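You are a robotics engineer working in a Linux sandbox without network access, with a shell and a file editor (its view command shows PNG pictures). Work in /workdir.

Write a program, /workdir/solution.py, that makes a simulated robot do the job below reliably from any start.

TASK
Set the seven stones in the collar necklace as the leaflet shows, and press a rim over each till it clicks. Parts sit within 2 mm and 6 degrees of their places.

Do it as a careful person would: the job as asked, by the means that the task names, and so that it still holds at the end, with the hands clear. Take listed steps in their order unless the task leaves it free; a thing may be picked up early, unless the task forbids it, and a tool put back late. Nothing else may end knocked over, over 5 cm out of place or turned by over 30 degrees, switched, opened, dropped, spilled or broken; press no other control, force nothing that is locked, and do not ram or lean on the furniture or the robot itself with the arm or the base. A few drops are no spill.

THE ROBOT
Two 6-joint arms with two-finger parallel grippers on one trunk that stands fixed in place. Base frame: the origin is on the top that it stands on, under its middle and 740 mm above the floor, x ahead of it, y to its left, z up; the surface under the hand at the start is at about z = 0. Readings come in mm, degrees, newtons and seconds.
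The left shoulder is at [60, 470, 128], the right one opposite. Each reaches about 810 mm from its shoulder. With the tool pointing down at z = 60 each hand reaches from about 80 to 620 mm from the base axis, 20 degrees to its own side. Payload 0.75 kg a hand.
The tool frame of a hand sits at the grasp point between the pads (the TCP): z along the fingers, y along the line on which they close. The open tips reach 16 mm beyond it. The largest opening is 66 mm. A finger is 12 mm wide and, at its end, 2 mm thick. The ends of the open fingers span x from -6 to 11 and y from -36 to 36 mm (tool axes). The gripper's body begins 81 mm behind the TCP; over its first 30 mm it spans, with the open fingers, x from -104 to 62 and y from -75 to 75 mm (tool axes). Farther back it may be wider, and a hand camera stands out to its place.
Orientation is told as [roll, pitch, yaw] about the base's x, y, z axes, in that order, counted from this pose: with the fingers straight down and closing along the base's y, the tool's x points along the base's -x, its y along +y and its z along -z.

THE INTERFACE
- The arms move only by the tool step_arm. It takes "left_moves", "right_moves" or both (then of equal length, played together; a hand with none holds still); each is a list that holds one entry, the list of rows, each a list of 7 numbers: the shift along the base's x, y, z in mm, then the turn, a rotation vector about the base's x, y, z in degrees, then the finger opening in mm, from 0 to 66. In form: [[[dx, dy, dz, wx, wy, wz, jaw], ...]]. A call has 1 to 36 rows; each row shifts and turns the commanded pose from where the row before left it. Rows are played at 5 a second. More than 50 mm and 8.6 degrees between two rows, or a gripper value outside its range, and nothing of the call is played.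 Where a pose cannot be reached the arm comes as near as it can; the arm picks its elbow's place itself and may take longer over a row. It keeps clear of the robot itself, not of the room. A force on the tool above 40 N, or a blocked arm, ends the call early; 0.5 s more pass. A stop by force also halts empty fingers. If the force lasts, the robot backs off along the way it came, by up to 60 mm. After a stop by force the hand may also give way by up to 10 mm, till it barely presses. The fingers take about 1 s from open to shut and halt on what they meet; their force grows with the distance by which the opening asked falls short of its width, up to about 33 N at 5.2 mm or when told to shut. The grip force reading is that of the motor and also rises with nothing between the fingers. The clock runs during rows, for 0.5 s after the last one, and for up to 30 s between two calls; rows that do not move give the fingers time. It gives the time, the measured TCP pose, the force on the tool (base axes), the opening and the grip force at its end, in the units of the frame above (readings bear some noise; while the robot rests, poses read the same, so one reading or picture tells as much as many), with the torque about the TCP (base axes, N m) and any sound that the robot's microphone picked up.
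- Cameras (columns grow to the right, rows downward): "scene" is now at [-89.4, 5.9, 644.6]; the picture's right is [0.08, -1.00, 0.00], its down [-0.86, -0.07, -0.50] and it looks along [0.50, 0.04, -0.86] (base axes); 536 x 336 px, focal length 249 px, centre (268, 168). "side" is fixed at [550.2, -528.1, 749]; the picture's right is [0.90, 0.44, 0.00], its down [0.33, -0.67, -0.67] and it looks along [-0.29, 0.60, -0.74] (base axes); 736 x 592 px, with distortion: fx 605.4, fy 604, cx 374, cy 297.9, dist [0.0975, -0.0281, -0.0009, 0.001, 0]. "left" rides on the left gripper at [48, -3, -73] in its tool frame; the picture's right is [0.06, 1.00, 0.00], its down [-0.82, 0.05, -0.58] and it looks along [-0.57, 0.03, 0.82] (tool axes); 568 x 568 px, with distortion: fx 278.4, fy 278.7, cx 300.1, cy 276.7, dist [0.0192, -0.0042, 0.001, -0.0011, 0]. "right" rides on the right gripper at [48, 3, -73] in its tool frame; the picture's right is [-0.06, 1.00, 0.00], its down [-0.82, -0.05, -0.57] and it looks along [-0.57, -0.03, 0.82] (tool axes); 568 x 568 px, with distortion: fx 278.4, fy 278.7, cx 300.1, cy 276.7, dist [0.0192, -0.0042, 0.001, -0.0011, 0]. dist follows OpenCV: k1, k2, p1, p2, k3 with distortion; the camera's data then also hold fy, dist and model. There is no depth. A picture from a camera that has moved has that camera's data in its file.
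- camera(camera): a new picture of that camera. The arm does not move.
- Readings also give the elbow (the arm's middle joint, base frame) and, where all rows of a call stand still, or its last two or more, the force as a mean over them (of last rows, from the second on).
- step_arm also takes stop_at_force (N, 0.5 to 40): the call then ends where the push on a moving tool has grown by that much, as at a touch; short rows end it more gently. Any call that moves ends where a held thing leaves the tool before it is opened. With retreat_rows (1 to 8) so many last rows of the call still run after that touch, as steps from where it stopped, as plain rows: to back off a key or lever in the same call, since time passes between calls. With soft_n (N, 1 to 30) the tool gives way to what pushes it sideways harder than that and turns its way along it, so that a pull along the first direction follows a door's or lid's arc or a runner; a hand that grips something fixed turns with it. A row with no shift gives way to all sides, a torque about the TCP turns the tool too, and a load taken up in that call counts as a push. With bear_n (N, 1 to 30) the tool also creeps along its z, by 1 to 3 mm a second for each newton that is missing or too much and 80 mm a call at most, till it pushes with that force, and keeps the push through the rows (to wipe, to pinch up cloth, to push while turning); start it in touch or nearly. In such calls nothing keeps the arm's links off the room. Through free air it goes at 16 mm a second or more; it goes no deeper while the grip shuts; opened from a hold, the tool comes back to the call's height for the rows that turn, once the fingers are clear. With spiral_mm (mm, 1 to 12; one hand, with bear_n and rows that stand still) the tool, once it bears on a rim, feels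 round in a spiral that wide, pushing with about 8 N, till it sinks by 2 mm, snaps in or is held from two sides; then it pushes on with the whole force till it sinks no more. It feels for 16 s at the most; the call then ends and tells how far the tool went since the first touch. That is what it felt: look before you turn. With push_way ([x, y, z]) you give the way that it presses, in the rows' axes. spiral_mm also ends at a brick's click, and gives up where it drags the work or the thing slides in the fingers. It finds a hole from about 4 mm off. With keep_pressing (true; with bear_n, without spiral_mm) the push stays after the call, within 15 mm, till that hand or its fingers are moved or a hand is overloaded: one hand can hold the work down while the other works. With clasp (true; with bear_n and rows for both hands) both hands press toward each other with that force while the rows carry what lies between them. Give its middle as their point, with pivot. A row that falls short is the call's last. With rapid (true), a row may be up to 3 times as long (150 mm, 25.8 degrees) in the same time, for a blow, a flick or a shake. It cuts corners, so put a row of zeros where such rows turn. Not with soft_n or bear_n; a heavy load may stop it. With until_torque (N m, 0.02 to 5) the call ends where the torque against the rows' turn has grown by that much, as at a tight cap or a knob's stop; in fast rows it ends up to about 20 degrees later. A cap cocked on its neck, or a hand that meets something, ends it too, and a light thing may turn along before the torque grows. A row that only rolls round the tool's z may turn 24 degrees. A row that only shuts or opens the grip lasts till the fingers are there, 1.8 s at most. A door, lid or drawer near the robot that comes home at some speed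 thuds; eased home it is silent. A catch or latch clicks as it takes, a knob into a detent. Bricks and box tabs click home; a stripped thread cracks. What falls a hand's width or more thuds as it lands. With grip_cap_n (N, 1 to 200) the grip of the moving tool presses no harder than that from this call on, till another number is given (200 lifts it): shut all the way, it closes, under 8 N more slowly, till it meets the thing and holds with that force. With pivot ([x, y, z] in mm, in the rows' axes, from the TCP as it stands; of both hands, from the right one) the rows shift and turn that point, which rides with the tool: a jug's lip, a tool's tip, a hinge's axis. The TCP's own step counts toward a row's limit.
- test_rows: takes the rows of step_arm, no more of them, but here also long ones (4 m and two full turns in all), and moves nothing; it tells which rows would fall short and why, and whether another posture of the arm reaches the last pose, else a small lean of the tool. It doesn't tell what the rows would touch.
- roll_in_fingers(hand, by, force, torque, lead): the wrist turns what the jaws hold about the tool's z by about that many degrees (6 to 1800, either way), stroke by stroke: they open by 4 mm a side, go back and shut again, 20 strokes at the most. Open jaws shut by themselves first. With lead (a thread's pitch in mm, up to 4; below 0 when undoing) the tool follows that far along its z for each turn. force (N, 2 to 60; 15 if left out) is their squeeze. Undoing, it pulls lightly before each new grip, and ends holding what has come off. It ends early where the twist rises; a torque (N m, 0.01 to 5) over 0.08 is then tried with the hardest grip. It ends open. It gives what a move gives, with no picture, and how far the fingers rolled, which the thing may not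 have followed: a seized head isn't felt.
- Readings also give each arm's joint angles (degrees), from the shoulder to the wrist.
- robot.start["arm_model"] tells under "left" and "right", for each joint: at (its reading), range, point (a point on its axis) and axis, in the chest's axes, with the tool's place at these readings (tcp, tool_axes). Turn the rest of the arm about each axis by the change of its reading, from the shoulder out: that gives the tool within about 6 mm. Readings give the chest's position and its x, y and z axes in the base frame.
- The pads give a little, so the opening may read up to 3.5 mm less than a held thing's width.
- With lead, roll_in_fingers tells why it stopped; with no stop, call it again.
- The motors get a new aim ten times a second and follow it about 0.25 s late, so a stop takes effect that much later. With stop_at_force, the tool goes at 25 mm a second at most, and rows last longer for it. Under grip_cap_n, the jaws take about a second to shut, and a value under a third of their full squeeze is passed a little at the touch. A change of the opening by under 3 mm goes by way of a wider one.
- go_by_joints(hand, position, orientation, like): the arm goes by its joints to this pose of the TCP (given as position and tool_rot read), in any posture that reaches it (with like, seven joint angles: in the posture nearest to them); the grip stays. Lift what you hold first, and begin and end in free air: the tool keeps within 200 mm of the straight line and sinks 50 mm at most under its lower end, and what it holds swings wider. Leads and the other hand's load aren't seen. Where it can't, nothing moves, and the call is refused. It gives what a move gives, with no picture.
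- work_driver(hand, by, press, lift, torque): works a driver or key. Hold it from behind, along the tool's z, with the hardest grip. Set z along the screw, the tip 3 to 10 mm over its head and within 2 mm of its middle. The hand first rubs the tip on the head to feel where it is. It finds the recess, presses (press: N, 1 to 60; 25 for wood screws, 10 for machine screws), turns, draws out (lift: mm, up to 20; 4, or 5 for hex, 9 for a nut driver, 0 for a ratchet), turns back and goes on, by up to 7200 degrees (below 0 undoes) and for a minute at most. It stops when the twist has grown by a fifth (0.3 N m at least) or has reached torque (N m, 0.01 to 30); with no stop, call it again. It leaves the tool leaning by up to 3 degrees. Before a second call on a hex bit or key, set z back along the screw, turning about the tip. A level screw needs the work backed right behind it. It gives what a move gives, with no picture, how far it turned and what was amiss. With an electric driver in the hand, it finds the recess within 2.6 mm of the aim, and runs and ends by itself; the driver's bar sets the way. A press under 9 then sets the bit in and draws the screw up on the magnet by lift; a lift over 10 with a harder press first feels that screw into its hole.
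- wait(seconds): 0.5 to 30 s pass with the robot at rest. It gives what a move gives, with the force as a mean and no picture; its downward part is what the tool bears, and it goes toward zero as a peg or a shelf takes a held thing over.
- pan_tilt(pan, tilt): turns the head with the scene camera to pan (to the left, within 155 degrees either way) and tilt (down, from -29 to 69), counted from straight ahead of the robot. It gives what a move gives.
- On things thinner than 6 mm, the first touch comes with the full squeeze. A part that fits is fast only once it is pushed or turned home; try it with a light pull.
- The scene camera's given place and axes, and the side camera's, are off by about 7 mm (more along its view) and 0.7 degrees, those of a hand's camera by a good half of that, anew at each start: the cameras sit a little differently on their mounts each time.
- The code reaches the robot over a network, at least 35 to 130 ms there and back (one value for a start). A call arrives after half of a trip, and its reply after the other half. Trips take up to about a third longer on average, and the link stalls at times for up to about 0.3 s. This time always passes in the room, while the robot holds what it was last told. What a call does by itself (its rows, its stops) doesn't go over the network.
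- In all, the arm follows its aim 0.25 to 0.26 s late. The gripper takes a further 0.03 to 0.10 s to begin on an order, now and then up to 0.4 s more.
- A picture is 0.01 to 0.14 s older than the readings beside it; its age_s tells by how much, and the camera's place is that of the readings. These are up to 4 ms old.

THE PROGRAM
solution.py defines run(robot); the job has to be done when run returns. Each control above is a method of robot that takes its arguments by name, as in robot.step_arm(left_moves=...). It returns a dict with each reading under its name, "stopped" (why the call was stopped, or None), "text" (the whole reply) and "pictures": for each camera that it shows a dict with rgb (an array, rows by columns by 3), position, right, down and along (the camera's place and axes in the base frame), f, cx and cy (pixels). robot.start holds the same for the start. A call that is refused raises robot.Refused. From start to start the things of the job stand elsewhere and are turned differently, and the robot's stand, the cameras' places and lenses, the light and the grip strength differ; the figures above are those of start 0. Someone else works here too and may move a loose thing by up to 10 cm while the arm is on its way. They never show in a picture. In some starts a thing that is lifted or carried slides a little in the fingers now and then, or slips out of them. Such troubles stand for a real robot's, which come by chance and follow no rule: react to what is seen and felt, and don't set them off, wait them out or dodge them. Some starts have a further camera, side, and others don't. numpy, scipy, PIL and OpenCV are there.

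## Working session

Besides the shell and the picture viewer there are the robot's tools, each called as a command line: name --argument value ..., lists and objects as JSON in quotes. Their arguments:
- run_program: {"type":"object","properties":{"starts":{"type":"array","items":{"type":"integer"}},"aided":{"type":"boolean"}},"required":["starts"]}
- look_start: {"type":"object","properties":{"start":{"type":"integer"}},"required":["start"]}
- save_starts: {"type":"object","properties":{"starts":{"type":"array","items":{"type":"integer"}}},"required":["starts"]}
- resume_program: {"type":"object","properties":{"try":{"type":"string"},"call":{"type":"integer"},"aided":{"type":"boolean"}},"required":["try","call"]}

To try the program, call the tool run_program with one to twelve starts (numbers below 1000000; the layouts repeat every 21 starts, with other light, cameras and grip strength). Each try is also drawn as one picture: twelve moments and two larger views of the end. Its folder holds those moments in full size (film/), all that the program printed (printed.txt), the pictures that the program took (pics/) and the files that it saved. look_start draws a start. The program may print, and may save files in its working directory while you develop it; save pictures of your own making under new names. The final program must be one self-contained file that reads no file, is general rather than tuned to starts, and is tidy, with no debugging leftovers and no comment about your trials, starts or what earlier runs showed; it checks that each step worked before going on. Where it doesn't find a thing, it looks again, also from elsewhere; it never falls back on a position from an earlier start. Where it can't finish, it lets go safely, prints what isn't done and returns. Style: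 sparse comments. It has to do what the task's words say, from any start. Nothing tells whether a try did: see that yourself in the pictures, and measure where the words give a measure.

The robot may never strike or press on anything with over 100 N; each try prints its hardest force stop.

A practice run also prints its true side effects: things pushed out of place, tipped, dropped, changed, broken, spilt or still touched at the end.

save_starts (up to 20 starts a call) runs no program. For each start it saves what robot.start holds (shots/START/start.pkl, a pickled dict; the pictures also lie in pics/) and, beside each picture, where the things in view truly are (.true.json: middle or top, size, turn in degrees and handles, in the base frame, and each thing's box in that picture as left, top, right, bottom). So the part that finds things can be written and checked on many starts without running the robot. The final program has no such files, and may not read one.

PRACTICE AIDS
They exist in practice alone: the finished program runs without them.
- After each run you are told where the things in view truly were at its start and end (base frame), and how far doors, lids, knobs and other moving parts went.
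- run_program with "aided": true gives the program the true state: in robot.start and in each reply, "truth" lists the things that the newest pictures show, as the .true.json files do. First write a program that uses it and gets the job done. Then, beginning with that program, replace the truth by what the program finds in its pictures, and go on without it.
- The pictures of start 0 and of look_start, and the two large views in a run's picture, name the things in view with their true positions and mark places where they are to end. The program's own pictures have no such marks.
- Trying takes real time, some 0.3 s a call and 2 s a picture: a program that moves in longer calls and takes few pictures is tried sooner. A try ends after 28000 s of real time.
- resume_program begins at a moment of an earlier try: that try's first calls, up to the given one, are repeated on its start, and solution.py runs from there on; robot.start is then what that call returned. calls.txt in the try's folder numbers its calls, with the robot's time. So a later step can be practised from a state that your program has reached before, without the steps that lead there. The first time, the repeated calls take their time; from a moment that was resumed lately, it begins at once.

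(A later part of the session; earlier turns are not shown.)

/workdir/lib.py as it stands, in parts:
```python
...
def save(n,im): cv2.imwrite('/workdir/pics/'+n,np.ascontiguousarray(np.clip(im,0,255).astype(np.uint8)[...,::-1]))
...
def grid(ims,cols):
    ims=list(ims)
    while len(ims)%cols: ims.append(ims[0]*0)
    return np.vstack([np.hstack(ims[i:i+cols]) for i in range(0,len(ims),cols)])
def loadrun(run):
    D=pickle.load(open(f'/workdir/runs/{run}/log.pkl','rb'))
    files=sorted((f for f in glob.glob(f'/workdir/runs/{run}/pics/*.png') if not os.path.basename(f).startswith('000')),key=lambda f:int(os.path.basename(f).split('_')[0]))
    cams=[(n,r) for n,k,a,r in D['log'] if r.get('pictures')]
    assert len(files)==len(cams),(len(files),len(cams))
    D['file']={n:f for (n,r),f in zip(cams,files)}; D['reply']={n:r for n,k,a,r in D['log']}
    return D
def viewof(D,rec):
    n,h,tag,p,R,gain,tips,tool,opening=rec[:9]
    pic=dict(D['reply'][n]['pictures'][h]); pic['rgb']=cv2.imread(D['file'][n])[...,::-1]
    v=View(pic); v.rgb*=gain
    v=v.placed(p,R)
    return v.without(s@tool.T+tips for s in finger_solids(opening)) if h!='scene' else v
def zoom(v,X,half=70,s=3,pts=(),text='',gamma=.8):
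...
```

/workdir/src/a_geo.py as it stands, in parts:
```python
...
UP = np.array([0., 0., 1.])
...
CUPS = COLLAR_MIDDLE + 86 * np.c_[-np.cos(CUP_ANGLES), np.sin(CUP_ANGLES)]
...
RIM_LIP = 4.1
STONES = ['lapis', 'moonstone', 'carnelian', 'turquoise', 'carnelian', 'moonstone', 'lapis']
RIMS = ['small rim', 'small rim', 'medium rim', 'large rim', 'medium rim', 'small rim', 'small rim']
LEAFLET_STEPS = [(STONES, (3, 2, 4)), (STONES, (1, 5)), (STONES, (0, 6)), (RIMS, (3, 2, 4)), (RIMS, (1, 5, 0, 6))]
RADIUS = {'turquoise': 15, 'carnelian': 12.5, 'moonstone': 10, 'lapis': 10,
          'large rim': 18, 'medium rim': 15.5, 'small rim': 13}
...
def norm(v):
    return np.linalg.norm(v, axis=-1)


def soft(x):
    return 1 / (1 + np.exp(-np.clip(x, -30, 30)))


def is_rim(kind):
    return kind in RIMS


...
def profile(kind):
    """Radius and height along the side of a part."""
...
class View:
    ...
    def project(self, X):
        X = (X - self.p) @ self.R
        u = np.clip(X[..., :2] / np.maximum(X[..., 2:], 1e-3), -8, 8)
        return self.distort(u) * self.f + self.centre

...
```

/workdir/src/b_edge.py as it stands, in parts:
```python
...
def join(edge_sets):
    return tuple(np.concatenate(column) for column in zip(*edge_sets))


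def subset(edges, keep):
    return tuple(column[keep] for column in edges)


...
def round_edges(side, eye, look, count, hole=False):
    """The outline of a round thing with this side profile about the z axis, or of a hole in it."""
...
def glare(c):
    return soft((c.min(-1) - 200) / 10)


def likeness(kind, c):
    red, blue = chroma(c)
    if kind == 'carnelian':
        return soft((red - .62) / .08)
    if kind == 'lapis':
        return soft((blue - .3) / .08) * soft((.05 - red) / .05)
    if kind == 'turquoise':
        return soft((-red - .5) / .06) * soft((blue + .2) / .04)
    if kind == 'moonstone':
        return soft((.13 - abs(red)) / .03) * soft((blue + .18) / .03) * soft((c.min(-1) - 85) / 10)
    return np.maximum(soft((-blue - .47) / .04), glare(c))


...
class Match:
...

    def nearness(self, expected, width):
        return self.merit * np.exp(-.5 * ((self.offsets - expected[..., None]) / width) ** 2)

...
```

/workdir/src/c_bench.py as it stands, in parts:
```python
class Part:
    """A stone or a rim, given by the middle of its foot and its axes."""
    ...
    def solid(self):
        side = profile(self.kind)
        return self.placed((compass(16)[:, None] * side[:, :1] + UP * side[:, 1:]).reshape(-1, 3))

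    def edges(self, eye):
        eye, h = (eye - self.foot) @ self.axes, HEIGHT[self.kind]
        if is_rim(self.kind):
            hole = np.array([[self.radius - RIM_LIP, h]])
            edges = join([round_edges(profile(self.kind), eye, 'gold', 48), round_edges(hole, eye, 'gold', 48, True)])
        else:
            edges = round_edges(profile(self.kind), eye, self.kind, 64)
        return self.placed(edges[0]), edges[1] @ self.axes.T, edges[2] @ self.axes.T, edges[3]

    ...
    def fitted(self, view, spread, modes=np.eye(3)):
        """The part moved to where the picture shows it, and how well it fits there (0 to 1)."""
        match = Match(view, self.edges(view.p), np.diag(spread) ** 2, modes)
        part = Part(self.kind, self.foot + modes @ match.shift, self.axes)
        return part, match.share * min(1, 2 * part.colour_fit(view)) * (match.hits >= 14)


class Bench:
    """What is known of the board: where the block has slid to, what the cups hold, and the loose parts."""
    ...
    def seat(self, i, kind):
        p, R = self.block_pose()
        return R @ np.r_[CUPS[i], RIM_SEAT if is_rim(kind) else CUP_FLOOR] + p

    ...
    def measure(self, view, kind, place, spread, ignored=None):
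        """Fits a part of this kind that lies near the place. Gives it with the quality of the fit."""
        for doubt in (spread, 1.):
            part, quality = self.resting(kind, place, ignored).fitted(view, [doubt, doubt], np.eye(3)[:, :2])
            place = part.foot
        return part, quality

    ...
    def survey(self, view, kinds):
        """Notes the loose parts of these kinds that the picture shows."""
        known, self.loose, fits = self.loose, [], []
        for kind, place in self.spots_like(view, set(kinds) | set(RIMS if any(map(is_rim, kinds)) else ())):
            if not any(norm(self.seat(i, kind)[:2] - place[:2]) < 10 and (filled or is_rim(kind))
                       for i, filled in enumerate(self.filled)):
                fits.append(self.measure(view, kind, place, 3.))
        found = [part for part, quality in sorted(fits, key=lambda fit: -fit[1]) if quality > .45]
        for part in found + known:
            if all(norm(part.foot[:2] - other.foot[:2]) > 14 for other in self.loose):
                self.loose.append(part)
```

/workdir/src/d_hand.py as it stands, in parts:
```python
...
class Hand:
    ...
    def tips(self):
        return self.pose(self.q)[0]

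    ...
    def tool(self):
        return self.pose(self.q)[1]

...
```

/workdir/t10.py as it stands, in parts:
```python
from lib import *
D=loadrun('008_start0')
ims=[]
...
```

View /workdir/pics/a.png

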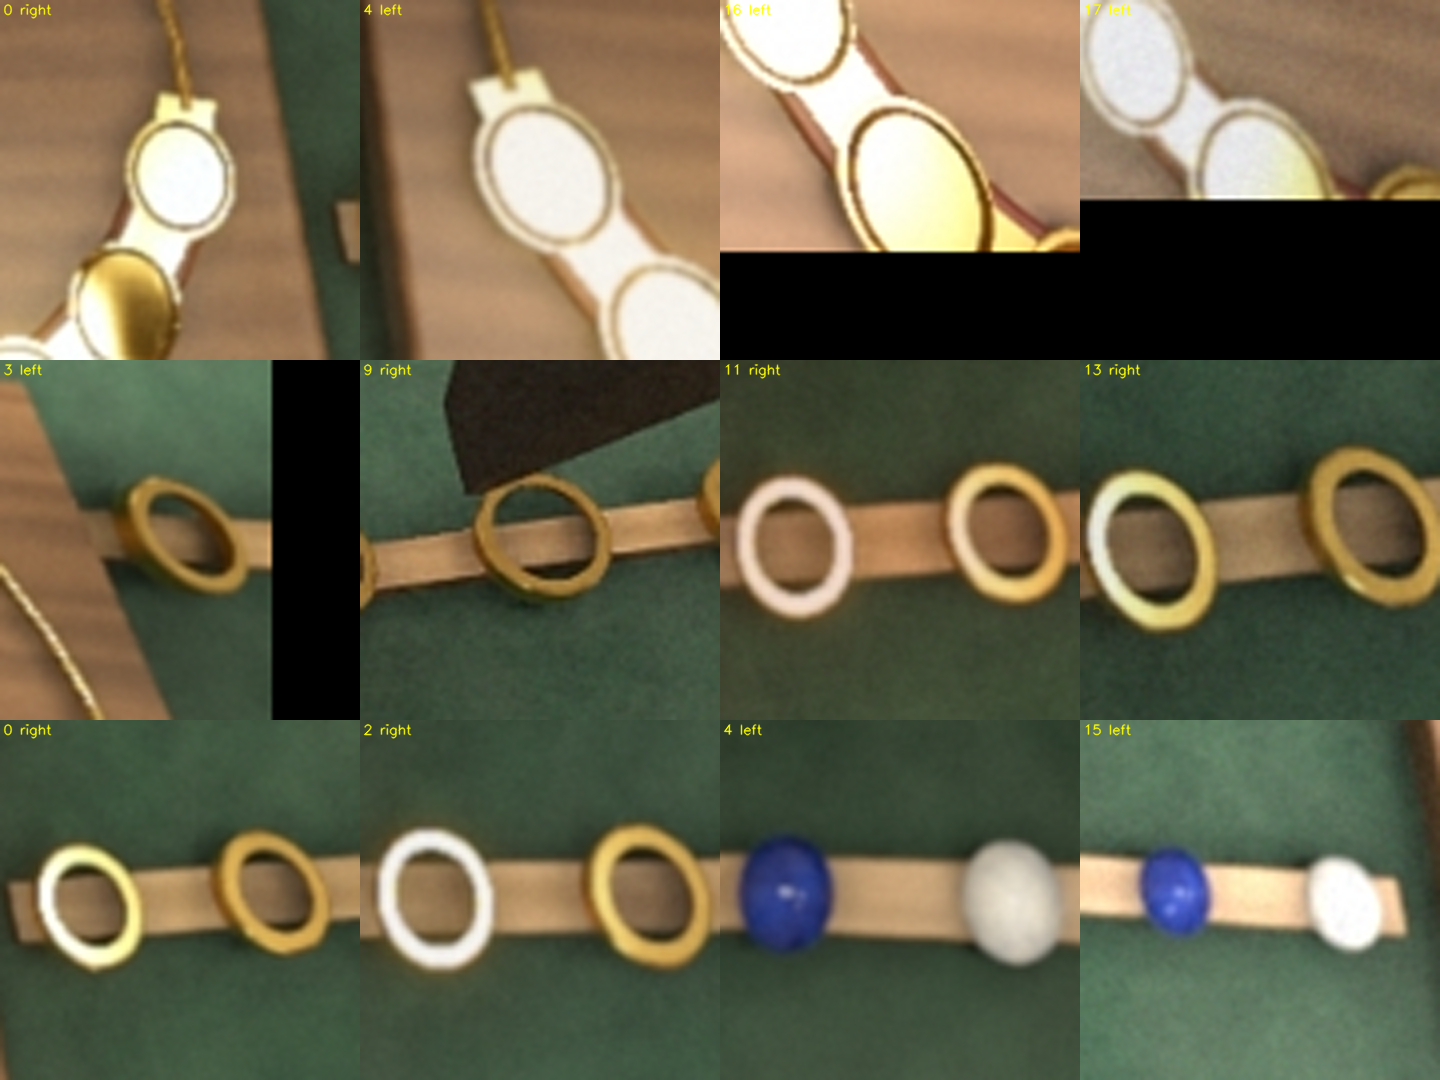

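```bash
cd /workdir && python - <<'EOF'
p='/workdir/src/c_bench.py'; s=open(p).read()
s=s.replace('''            hole = np.array([[self.radius - RIM_LIP, h]])
            edges = join([round_edges(profile(self.kind), eye, 'gold', 48), round_edges(hole, eye, 'gold', 48, True)])
''','''            side = profile(self.kind)
            outline = round_edges(side, eye, 'gold', 48)
            edges = join([subset(outline, outline[0][:, 2] < h / 2), round_edges(side[1:], eye, 'gold', 48),
                          round_edges(np.array([[self.radius - RIM_LIP, h]]), eye, 'gold', 48, True)])
''')
s=s.replace('''            if not any(norm(self.seat(i, kind)[:2] - place[:2]) < 10 and (filled or is_rim(kind))
                       for i, filled in enumerate(self.filled)):
''','''            if all(norm(self.seat(i, kind)[:2] - place[:2]) > 16 for i in range(len(CUPS))):
''')
open(p,'w').write(s)
p='/workdir/src/b_edge.py'; s=open(p).read()
s=s.replace("soft((c.min(-1) - 200) / 10)","soft((c.min(-1) - 180) / 10)")
open(p,'w').write(s)
EOF
python t11.py | grep -v '\[\]$'
cat > t13.py <<'EOF'
from lib import *
D=loadrun('008_start0')
pos={'carnelian':[55,144,16.],'moonstone':[-35,137,16.],'lapis':[-35,183,16.],'medium rim':[55,-144,16.],'small rim':[-35,-137,16.]}
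b=Bench(); ims=[]; off=None
for rec in D['views']:
    n,h,tag=rec[:3]; kind=tag.replace(' held','').replace(' gripped','')
    if kind not in RADIUS: continue
    v=viewof(D,rec); tips,tool=rec[6:8]
    if tag==kind:
        p=np.array(pos[kind] if n<200 else [-35,-183,16.]); t=time.time()
        part,q=b.measure(v,kind,p+[1.5,-1.5,0],2.5); foot=part.foot; off=tool.T@(foot-tips)
        print(n,tag,'z %.0f'%tips[2],'err',foot-p,'q %.2f'%q,'off',off,[round(b.measure(v,k,p,2.5)[1],2) for k in RADIUS if k!=kind],'%.2f'%(time.time()-t))
    else:
        if 'gripped' in tag: off=tool.T@(foot-tips)
        off[1]=0
        part,q=Part(kind,tips+tool@off).fitted(v,[1.2,.4,1.],tool)
        print(n,tag,'z %.0f'%tips[2],'expected',off,'fit',tool.T@(part.foot-tips),'q %.2f'%q)
    if n in(14,28,32,44,56,62,72,86,113,125,127,129,177,226,240,242): ims.append(zoom(v,part.foot+UP*5,58,3.5,[(v.project(part.edges(v.p)[0]),(255,0,255))],text=str(n)))
save('a.png',grid(ims,4))
EOF
python t13.py
```

```text
3 left 0.9s 27 9 ['WRONG medium rim as small rim [  55. -144.   16.]', 'FP small rim [-61.81 -30.22  40.36] 0.57']
6 left 1.0s 27 8 ['WRONG medium rim as small rim [  55. -144.   16.]']
11 right 1.1s 30 7 ['miss small rim [ -35. -183.   16.] d=298 q=[np.float32(0.05), 0.39, np.float32(0.2)]']
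17 left 0.6s 15 9 ['FP small rim [-61.69  43.78  40.36] 0.46']
273 3 2
turquoise 11 [ 0.72 -0.06  0.56] [0.8  0.65 1.77] [2.01 1.73 6.16] q [0.89 0.92 1.  ]
carnelian 58 [0.22 0.28 0.2 ] [0.2  0.26 0.  ] [0.59 0.97 0.2 ] q [0.88 0.94 1.  ]
moonstone 39 [-0.06  0.07  0.2 ] [0.08 0.24 0.  ] [0.27 0.62 0.2 ] q [0.84 0.92 1.  ]
lapis 36 [-0.03  0.23  0.2 ] [0.1  0.11 0.  ] [0.24 0.46 0.2 ] q [0.77 0.87 0.95]
large rim 19 [-0.28 -0.01  0.2 ] [0.76 0.46 0.  ] [3.5  1.88 0.2 ] q [0.56 0.67 0.79]
medium rim 41 [-0.14  0.06  0.2 ] [0.19 1.03 0.  ] [0.9  4.67 0.2 ] q [0.62 0.65 0.79]
small rim 69 [-0.14  0.56  0.2 ] [0.71 1.39 0.  ] [3.04 4.27 0.2 ] q [0.5  0.57 0.79]
12 carnelian z 60 err [0.1  0.12 0.2 ] q 1.00 off [ 1.63  3.11 44.21] [np.float32(0.0), np.float32(0.0), np.float32(0.0), np.float32(0.05), np.float32(0.28), np.float32(0.5)] 0.25
14 carnelian z 32 err [0.15 0.19 0.2 ] q 1.00 off [-3.29 -3.78 15.9 ] [np.float32(0.0), np.float32(0.0), np.float32(0.0), np.float32(0.04), np.float32(0.29), np.float32(0.52)] 0.18
16 carnelian z 32 err [0.21 0.23 0.2 ] q 0.98 off [-0.57  0.41 15.3 ] [np.float32(0.0), np.float32(0.0), np.float32(0.0), np.float32(0.1), np.float32(0.27), np.float32(0.52)] 0.16
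18 carnelian z 17 err [ 0.11 -0.67  0.2 ] q 0.97 off [-2.07  0.96  0.58] [np.float32(0.0), np.float32(0.0), np.float32(0.0), np.float32(0.08), 0.28, 0.53] 0.16
20 carnelian z 18 err [ 0.09 -0.68  0.2 ] q 0.97 off [-0.92  0.53  1.61] [np.float32(0.0), np.float32(0.0), np.float32(0.0), np.float32(0.09), np.float32(0.18), 0.53] 0.16
22 carnelian z 18 err [ 0.13 -0.65  0.2 ] q 0.97 off [-1.04  0.92  1.69] [np.float32(0.0), np.float32(0.0), np.float32(0.0), np.float32(0.11), np.float32(0.19), 0.5] 0.17
26 carnelian held z 60 expected [-1.04  0.    1.69] fit [-0.24  0.46  1.41] q 0.91
28 carnelian held z 52 expected [-1.04  0.    1.69] fit [-1.45  0.2   3.46] q 0.88
30 carnelian held z 43 expected [-1.04  0.    1.69] fit [-1.16  0.03  2.56] q 0.98
32 carnelian held z 46 expected [-1.04  0.    1.69] fit [-1.72  0.1   4.28] q 1.00
34 carnelian held z 45 expected [-1.04  0.    1.69] fit [-1.68  0.1   4.21] q 0.98
36 carnelian held z 41 expected [-1.04  0.    1.69] fit [-1.21  0.07  2.77] q 0.98
42 moonstone z 61 err [-0.06  0.04  0.2 ] q 1.00 off [-1.62  0.6  45.12] [np.float32(0.0), np.float32(0.0), np.float32(0.0), np.float32(0.06), np.float32(0.05), np.float32(0.06)] 0.15
44 moonstone z 32 err [-0.07  0.08  0.2 ] q 0.77 off [ 0.21 -0.01 15.75] [np.float32(0.0), np.float32(0.0), np.float32(0.0), np.float32(0.07), np.float32(0.07), np.float32(0.05)] 0.17
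46 moonstone z 17 err [-0.06 -0.04  0.2 ] q 0.88 off [-0.17  0.68  0.94] [np.float32(0.0), np.float32(0.0), np.float32(0.0), np.float32(0.08), np.float32(0.04), np.float32(0.01)] 0.15
48 moonstone z 19 err [-0.01  0.06  0.2 ] q 0.56 off [ 0.97 -0.48  2.68] [np.float32(0.0), np.float32(0.0), np.float32(0.0), np.float32(0.07), np.float32(0.05), np.float32(0.02)] 0.16
50 moonstone z 16 err [-0.02 -0.02  0.2 ] q 0.64 off [-0.86  0.65  0.  ] [np.float32(0.0), np.float32(0.0), np.float32(0.0), np.float32(0.07), np.float32(0.06), np.float32(0.02)] 0.16
52 moonstone gripped z 17 expected [-0.23  0.    0.47] fit [-0.06  0.1  -1.36] q 0.33
54 moonstone held z 63 expected [-0.23  0.    0.47] fit [ 0.05  0.09 -1.58] q 0.30
56 moonstone held z 51 expected [-0.23  0.    0.47] fit [-0.09  0.16 -1.45] q 0.17
58 moonstone held z 45 expected [-0.23  0.    0.47] fit [-0.13  0.12 -1.3 ] q 0.17
60 moonstone held z 45 expected [-0.23  0.    0.47] fit [-0.14  0.11 -1.23] q 0.17
62 moonstone held z 44 expected [-0.23  0.    0.47] fit [-0.12  0.1  -1.29] q 0.15
64 moonstone held z 41 expected [-0.23  0.    0.47] fit [-0.12  0.15 -1.35] q 0.19
70 lapis z 61 err [-0.07 -0.01  0.2 ] q 1.00 off [-1.91  0.1  44.39] [np.float32(0.0), np.float32(0.0), np.float32(0.09), np.float32(0.04), np.float32(0.06), np.float32(0.05)] 0.19
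72 lapis z 34 err [ 0.02 -0.21  0.2 ] q 0.97 off [ 0.66  0.49 17.95] [np.float32(0.0), np.float32(0.0), np.float32(0.06), np.float32(0.06), np.float32(0.07), np.float32(0.09)] 0.16
74 lapis z 32 err [-0.06 -0.29  0.2 ] q 0.95 off [ 0.06 -0.19 15.8 ] [np.float32(0.0), np.float32(0.0), np.float32(0.06), np.float32(0.04), np.float32(0.08), np.float32(0.08)] 0.16
76 lapis z 18 err [ 0.02 -0.4   0.2 ] q 0.95 off [0.46 0.02 1.51] [np.float32(0.02), np.float32(0.0), np.float32(0.08), np.float32(0.05), np.float32(0.06), np.float32(0.09)] 0.15
78 lapis z 19 err [-0.08 -0.6   0.2 ] q 0.91 off [ 0.49 -1.38  2.32] [np.float32(0.02), np.float32(0.0), np.float32(0.07), np.float32(0.07), np.float32(0.06), np.float32(0.06)] 0.16
80 lapis z 17 err [ 0.03 -0.58  0.2 ] q 0.95 off [-0.92  1.04  0.63] [np.float32(0.02), np.float32(0.0), np.float32(0.07), np.float32(0.05), np.float32(0.09), np.float32(0.06)] 0.16
82 lapis gripped z 17 expected [-0.37  0.    0.94] fit [-0.81  0.18  1.05] q 1.00
84 lapis held z 63 expected [-0.37  0.    0.94] fit [-0.28  0.01  0.4 ] q 0.97
86 lapis held z 50 expected [-0.37  0.    0.94] fit [-0.9   0.13  1.07] q 0.97
88 lapis held z 44 expected [-0.37  0.    0.94] fit [-0.86  0.13  0.91] q 1.00
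90 lapis held z 44 expected [-0.37  0.    0.94] fit [-0.87  0.14  0.92] q 1.00
92 lapis held z 44 expected [-0.37  0.    0.94] fit [-0.83  0.13  0.81] q 1.00
94 lapis held z 41 expected [-0.37  0.    0.94] fit [ 0.05 -0.39  0.07] q 1.00
111 medium rim z 55 err [ 0.01 -0.15  0.2 ] q 0.75 off [-4.04 -2.22 38.41] [np.float32(0.0), np.float32(0.0), np.float32(0.0), np.float32(0.0), np.float32(0.31), 0.47] 0.16
113 medium rim z 32 err [ 0.06 -0.15  0.2 ] q 0.74 off [-1.06  2.73 15.5 ] [np.float32(0.0), np.float32(0.01), np.float32(0.0), np.float32(0.0), 0.3, 0.45] 0.17
115 medium rim z 32 err [ 0.05 -0.19  0.2 ] q 0.72 off [ 0.56  0.5  15.45] [np.float32(0.0), np.float32(0.02), np.float32(0.0), np.float32(0.0), 0.3, 0.45] 0.19
117 medium rim z 18 err [ 0.01 -0.2   0.2 ] q 0.65 off [ 0.21 -0.6   1.7 ] [np.float32(0.0), np.float32(0.02), np.float32(0.0), np.float32(0.0), 0.25, 0.5] 0.17
119 medium rim z 18 err [ 0.09 -0.22  0.2 ] q 0.68 off [-0.45 -0.22  2.18] [np.float32(0.0), np.float32(0.02), np.float32(0.05), np.float32(0.0), 0.33, 0.51] 0.17
121 medium rim z 19 err [ 0.06 -0.23  0.2 ] q 0.69 off [ 0.87 -0.2   2.37] [np.float32(0.0), np.float32(0.01), np.float32(0.0), np.float32(0.0), 0.27, 0.5] 0.17
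123 medium rim gripped z 19 expected [0.67 0.   2.7 ] fit [ 0.57 -0.1   2.92] q 0.67
125 medium rim held z 61 expected [0.67 0.   2.7 ] fit [ 0.5  -0.06  3.09] q 0.63
127 medium rim held z 58 expected [0.67 0.   2.7 ] fit [ 0.72 -0.09  2.77] q 0.59
129 medium rim held z 48 expected [0.67 0.   2.7 ] fit [-0.88 -0.29  4.51] q 0.61
131 medium rim held z 48 expected [0.67 0.   2.7 ] fit [-0.97 -0.25  4.6 ] q 0.58
133 medium rim held z 49 expected [0.67 0.   2.7 ] fit [-0.88 -0.27  4.44] q 0.61
135 medium rim held z 44 expected [0.67 0.   2.7 ] fit [-0.88 -0.21  4.57] q 0.55
161 small rim z 61 err [0.   0.44 0.2 ] q 0.75 off [-2.71 -0.42 44.4 ] [np.float32(0.0), np.float32(0.02), np.float32(0.0), np.float32(0.0), np.float32(0.18), 0.34] 0.15
163 small rim z 33 err [-0.08  0.18  0.2 ] q 0.61 off [ 0.11  0.48 17.  ] [np.float32(0.0), np.float32(0.02), np.float32(0.0), np.float32(0.0), np.float32(0.24), 0.31] 0.16
165 small rim z 32 err [-0.12  0.14  0.2 ] q 0.58 off [ 0.26  0.6  15.87] [np.float32(0.0), np.float32(0.02), np.float32(0.0), np.float32(0.0), np.float32(0.25), 0.31] 0.16
167 small rim z 19 err [-0.06 -0.05  0.2 ] q 0.60 off [-0.28 -0.6   2.59] [np.float32(0.0), np.float32(0.06), np.float32(0.0), np.float32(0.0), 0.24, 0.27] 0.16
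169 small rim z 19 err [-0.09  0.01  0.2 ] q 0.64 off [0.99 0.31 2.43] [np.float32(0.0), np.float32(0.06), np.float32(0.0), np.float32(0.0), np.float32(0.26), np.float32(0.25)] 0.16
171 small rim z 20 err [0.01 0.04 0.2 ] q 0.58 off [0.45 0.47 3.77] [np.float32(0.0), np.float32(0.06), np.float32(0.0), np.float32(0.0), 0.27, 0.29] 0.17
173 small rim gripped z 20 expected [1.21 0.   3.88] fit [0.11 0.06 3.46] q 0.61
175 small rim held z 63 expected [1.21 0.   3.88] fit [0.1  0.09 3.6 ] q 0.65
177 small rim held z 61 expected [1.21 0.   3.88] fit [ 0.13 -0.17  3.5 ] q 0.79
179 small rim held z 46 expected [1.21 0.   3.88] fit [0.63 0.02 2.36] q 0.66
181 small rim held z 48 expected [1.21 0.   3.88] fit [0.37 0.11 2.92] q 0.66
183 small rim held z 49 expected [1.21 0.   3.88] fit [ 0.26 -0.04  3.15] q 0.70
185 small rim held z 45 expected [1.21 0.   3.88] fit [ 0.51 -0.02  2.65] q 0.64
187 small rim held z 46 expected [1.21 0.   3.88] fit [3.64 0.24 6.  ] q 0.65
224 small rim z 57 err [0.26 0.73 0.2 ] q 0.74 off [-0.46 -0.5  40.98] [np.float32(0.0), np.float32(0.01), np.float32(0.0), np.float32(0.0), np.float32(0.2), 0.29] 0.16
226 small rim z 32 err [-0.16  0.64  0.2 ] q 0.64 off [ 0.07 -0.62 16.21] [np.float32(0.0), np.float32(0.02), np.float32(0.0), np.float32(0.0), np.float32(0.15), 0.26] 0.16
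228 small rim z 31 err [-0.06  0.6   0.2 ] q 0.62 off [-0.66  0.34 15.22] [np.float32(0.0), np.float32(0.02), np.float32(0.0), np.float32(0.0), np.float32(0.19), 0.31] 0.16
230 small rim z 18 err [-0.08  0.73  0.2 ] q 0.60 off [-0.15 -0.76  2.29] [np.float32(0.0), np.float32(0.03), np.float32(0.0), np.float32(0.0), np.float32(0.18), 0.25] 0.16
232 small rim z 19 err [-0.07  0.67  0.2 ] q 0.61 off [0.57 0.25 2.43] [np.float32(0.0), np.float32(0.03), np.float32(0.0), np.float32(0.0), np.float32(0.17), 0.29] 0.17
234 small rim z 21 err [-0.07  0.7   0.2 ] q 0.63 off [0.6  0.47 4.6 ] [np.float32(0.0), np.float32(0.03), np.float32(0.0), np.float32(0.0), np.float32(0.19), 0.28] 0.15
236 small rim gripped z 21 expected [0.72 0.   4.8 ] fit [ 0.66 -0.12  4.61] q 0.61
238 small rim held z 63 expected [0.72 0.   4.8 ] fit [ 0.69 -0.06  4.59] q 0.68
240 small rim held z 69 expected [0.72 0.   4.8 ] fit [ 0.75 -0.25  5.43] q 0.84
242 small rim held z 44 expected [0.72 0.   4.8 ] fit [0.74 0.02 4.84] q 0.73
244 small rim held z 43 expected [0.72 0.   4.8 ] fit [ 0.08 -0.06  5.4 ] q 0.84
246 small rim held z 44 expected [0.72 0.   4.8 ] fit [-0.21  0.08  5.73] q 0.83
248 small rim held z 43 expected [0.72 0.   4.8 ] fit [-0.3   0.02  6.03] q 0.87
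250 small rim held z 43 expected [0.72 0.   4.8 ] fit [-0.32  0.05  5.98] q 0.83
```

```bash
cd /workdir && python t6.py | grep -v '^    ' | cut -c1-260; python - <<'EOF'
import pickle
for run in ['003_start0','004_start0','005_start0','006_start13']:
    import os; print(run,os.listdir('/workdir/runs/'+run))
EOF
grep -rh -i "reach\|short" runs/*/printed.txt | cut -c1-250 | sort | uniq | head
```

```text
left 40 w [0.08 1.05 0.42 0.11 0.12 0.1 ] c [ 0.16 -1.12 -0.34 -0.1   0.22  0.04] g [ 0.44 -0.03 -0.09  0.17 -0.12 -0.06 -0.15] dp [ 1.17 -1.4  -9.25] dr [-0.89  0.86 -0.14] [ 0.58  0.68 -0.07]
 res [np.float64(0.064), np.float64(0.108), np.float64(0.177), np.float64(0.076), np.float64(0.107), np.float64(0.142)] n [23, 29, 35, 25, 33, 31]
  dq 0 0.15 ['0.00+-0.03(9)', '0.09+-0.02(5)', '0.02+-0.12(3)', '0.01+-0.09(13)', '-0.01+-0.04(3)', '0.02+-0.11(7)']
  dq 0.15 0.4 ['-0.06+-0.04(5)', '0.01+-0.12(6)', '0.04+-0.15(9)', '-0.01+-0.07(9)', '-0.07+-0.12(7)', '0.01+-0.14(13)']
  dq 0.4 1.5 ['0.01+-0.09(2)', '-0.06+-0.08(6)', '-0.06+-0.21(9)', '-', '0.00+-0.12(5)', '-0.16+-0.11(4)']
  dq 1.5 5 ['-', '-0.03+-0.10(7)', '0.06+-0.16(10)', '0.03+-0.01(2)', '0.02+-0.10(8)', '-']
  dq 5 500 ['0.04+-0.07(7)', '0.02+-0.12(5)', '-0.10+-0.15(4)', '-', '0.03+-0.08(10)', '0.06+-0.12(7)']
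 read-pic [0.04 0.05 0.08 0.03 0.06 0.05]
right 15 w [0.07 0.99 0.43 0.03 0.11 0.02] c [ 0.02  0.21  0.12 -0.14 -0.98 -0.  ] g [ 0.82 -0.16  0.26  0.06  0.06  0.38  0.12] dp [ 0.81  1.18 -4.58] dr [ 1.1   0.73 -0.  ] [0.08 0.03 0.03]
 res [np.float64(0.072), np.float64(0.055), np.float64(0.162), np.float64(0.064), np.float64(0.184), np.float64(0.03)] n [9, 9, 12, 12, 13, 10]
  dq 0 0.15 ['-0.03+-0.01(2)', '-', '-0.02+-0.10(2)', '-', '-', '-']
  dq 0.15 0.4 ['0.06+-0.01(2)', '-0.06+-0.01(2)', '-', '-0.02+-0.06(9)', '-0.04+-0.15(4)', '-0.00+-0.02(3)']
  dq 0.4 1.5 ['0.03+-0.07(2)', '0.04+-0.02(3)', '-0.03+-0.15(5)', '0.05+-0.03(3)', '-0.07+-0.19(4)', '0.01+-0.03(3)']
  dq 1.5 5 ['-', '-', '0.09+-0.08(3)', '-', '-', '-']
  dq 5 500 ['-0.10+-0.03(2)', '0.01+-0.05(2)', '-', '-', '0.12+-0.18(4)', '0.00+-0.00(2)']
 read-pic [0.02 0.04 0.07 0.06 0.07 0.05]
003_start0 ['film', 'calls.txt', 'solution.py', 'printed.txt', 'pics', 'log.pkl', 'film.png']
004_start0 ['film', 'calls.txt', 'solution.py', 'printed.txt', 'pics', 'log.pkl', 'film.png']
005_start0 ['film', 'calls.txt', 'solution.py', 'printed.txt', 'pics', 'log.pkl', 'film.png']
006_start13 ['film', 'calls.txt', 'solution.py', 'printed.txt', 'pics', 'log.pkl', 'film.png']
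```

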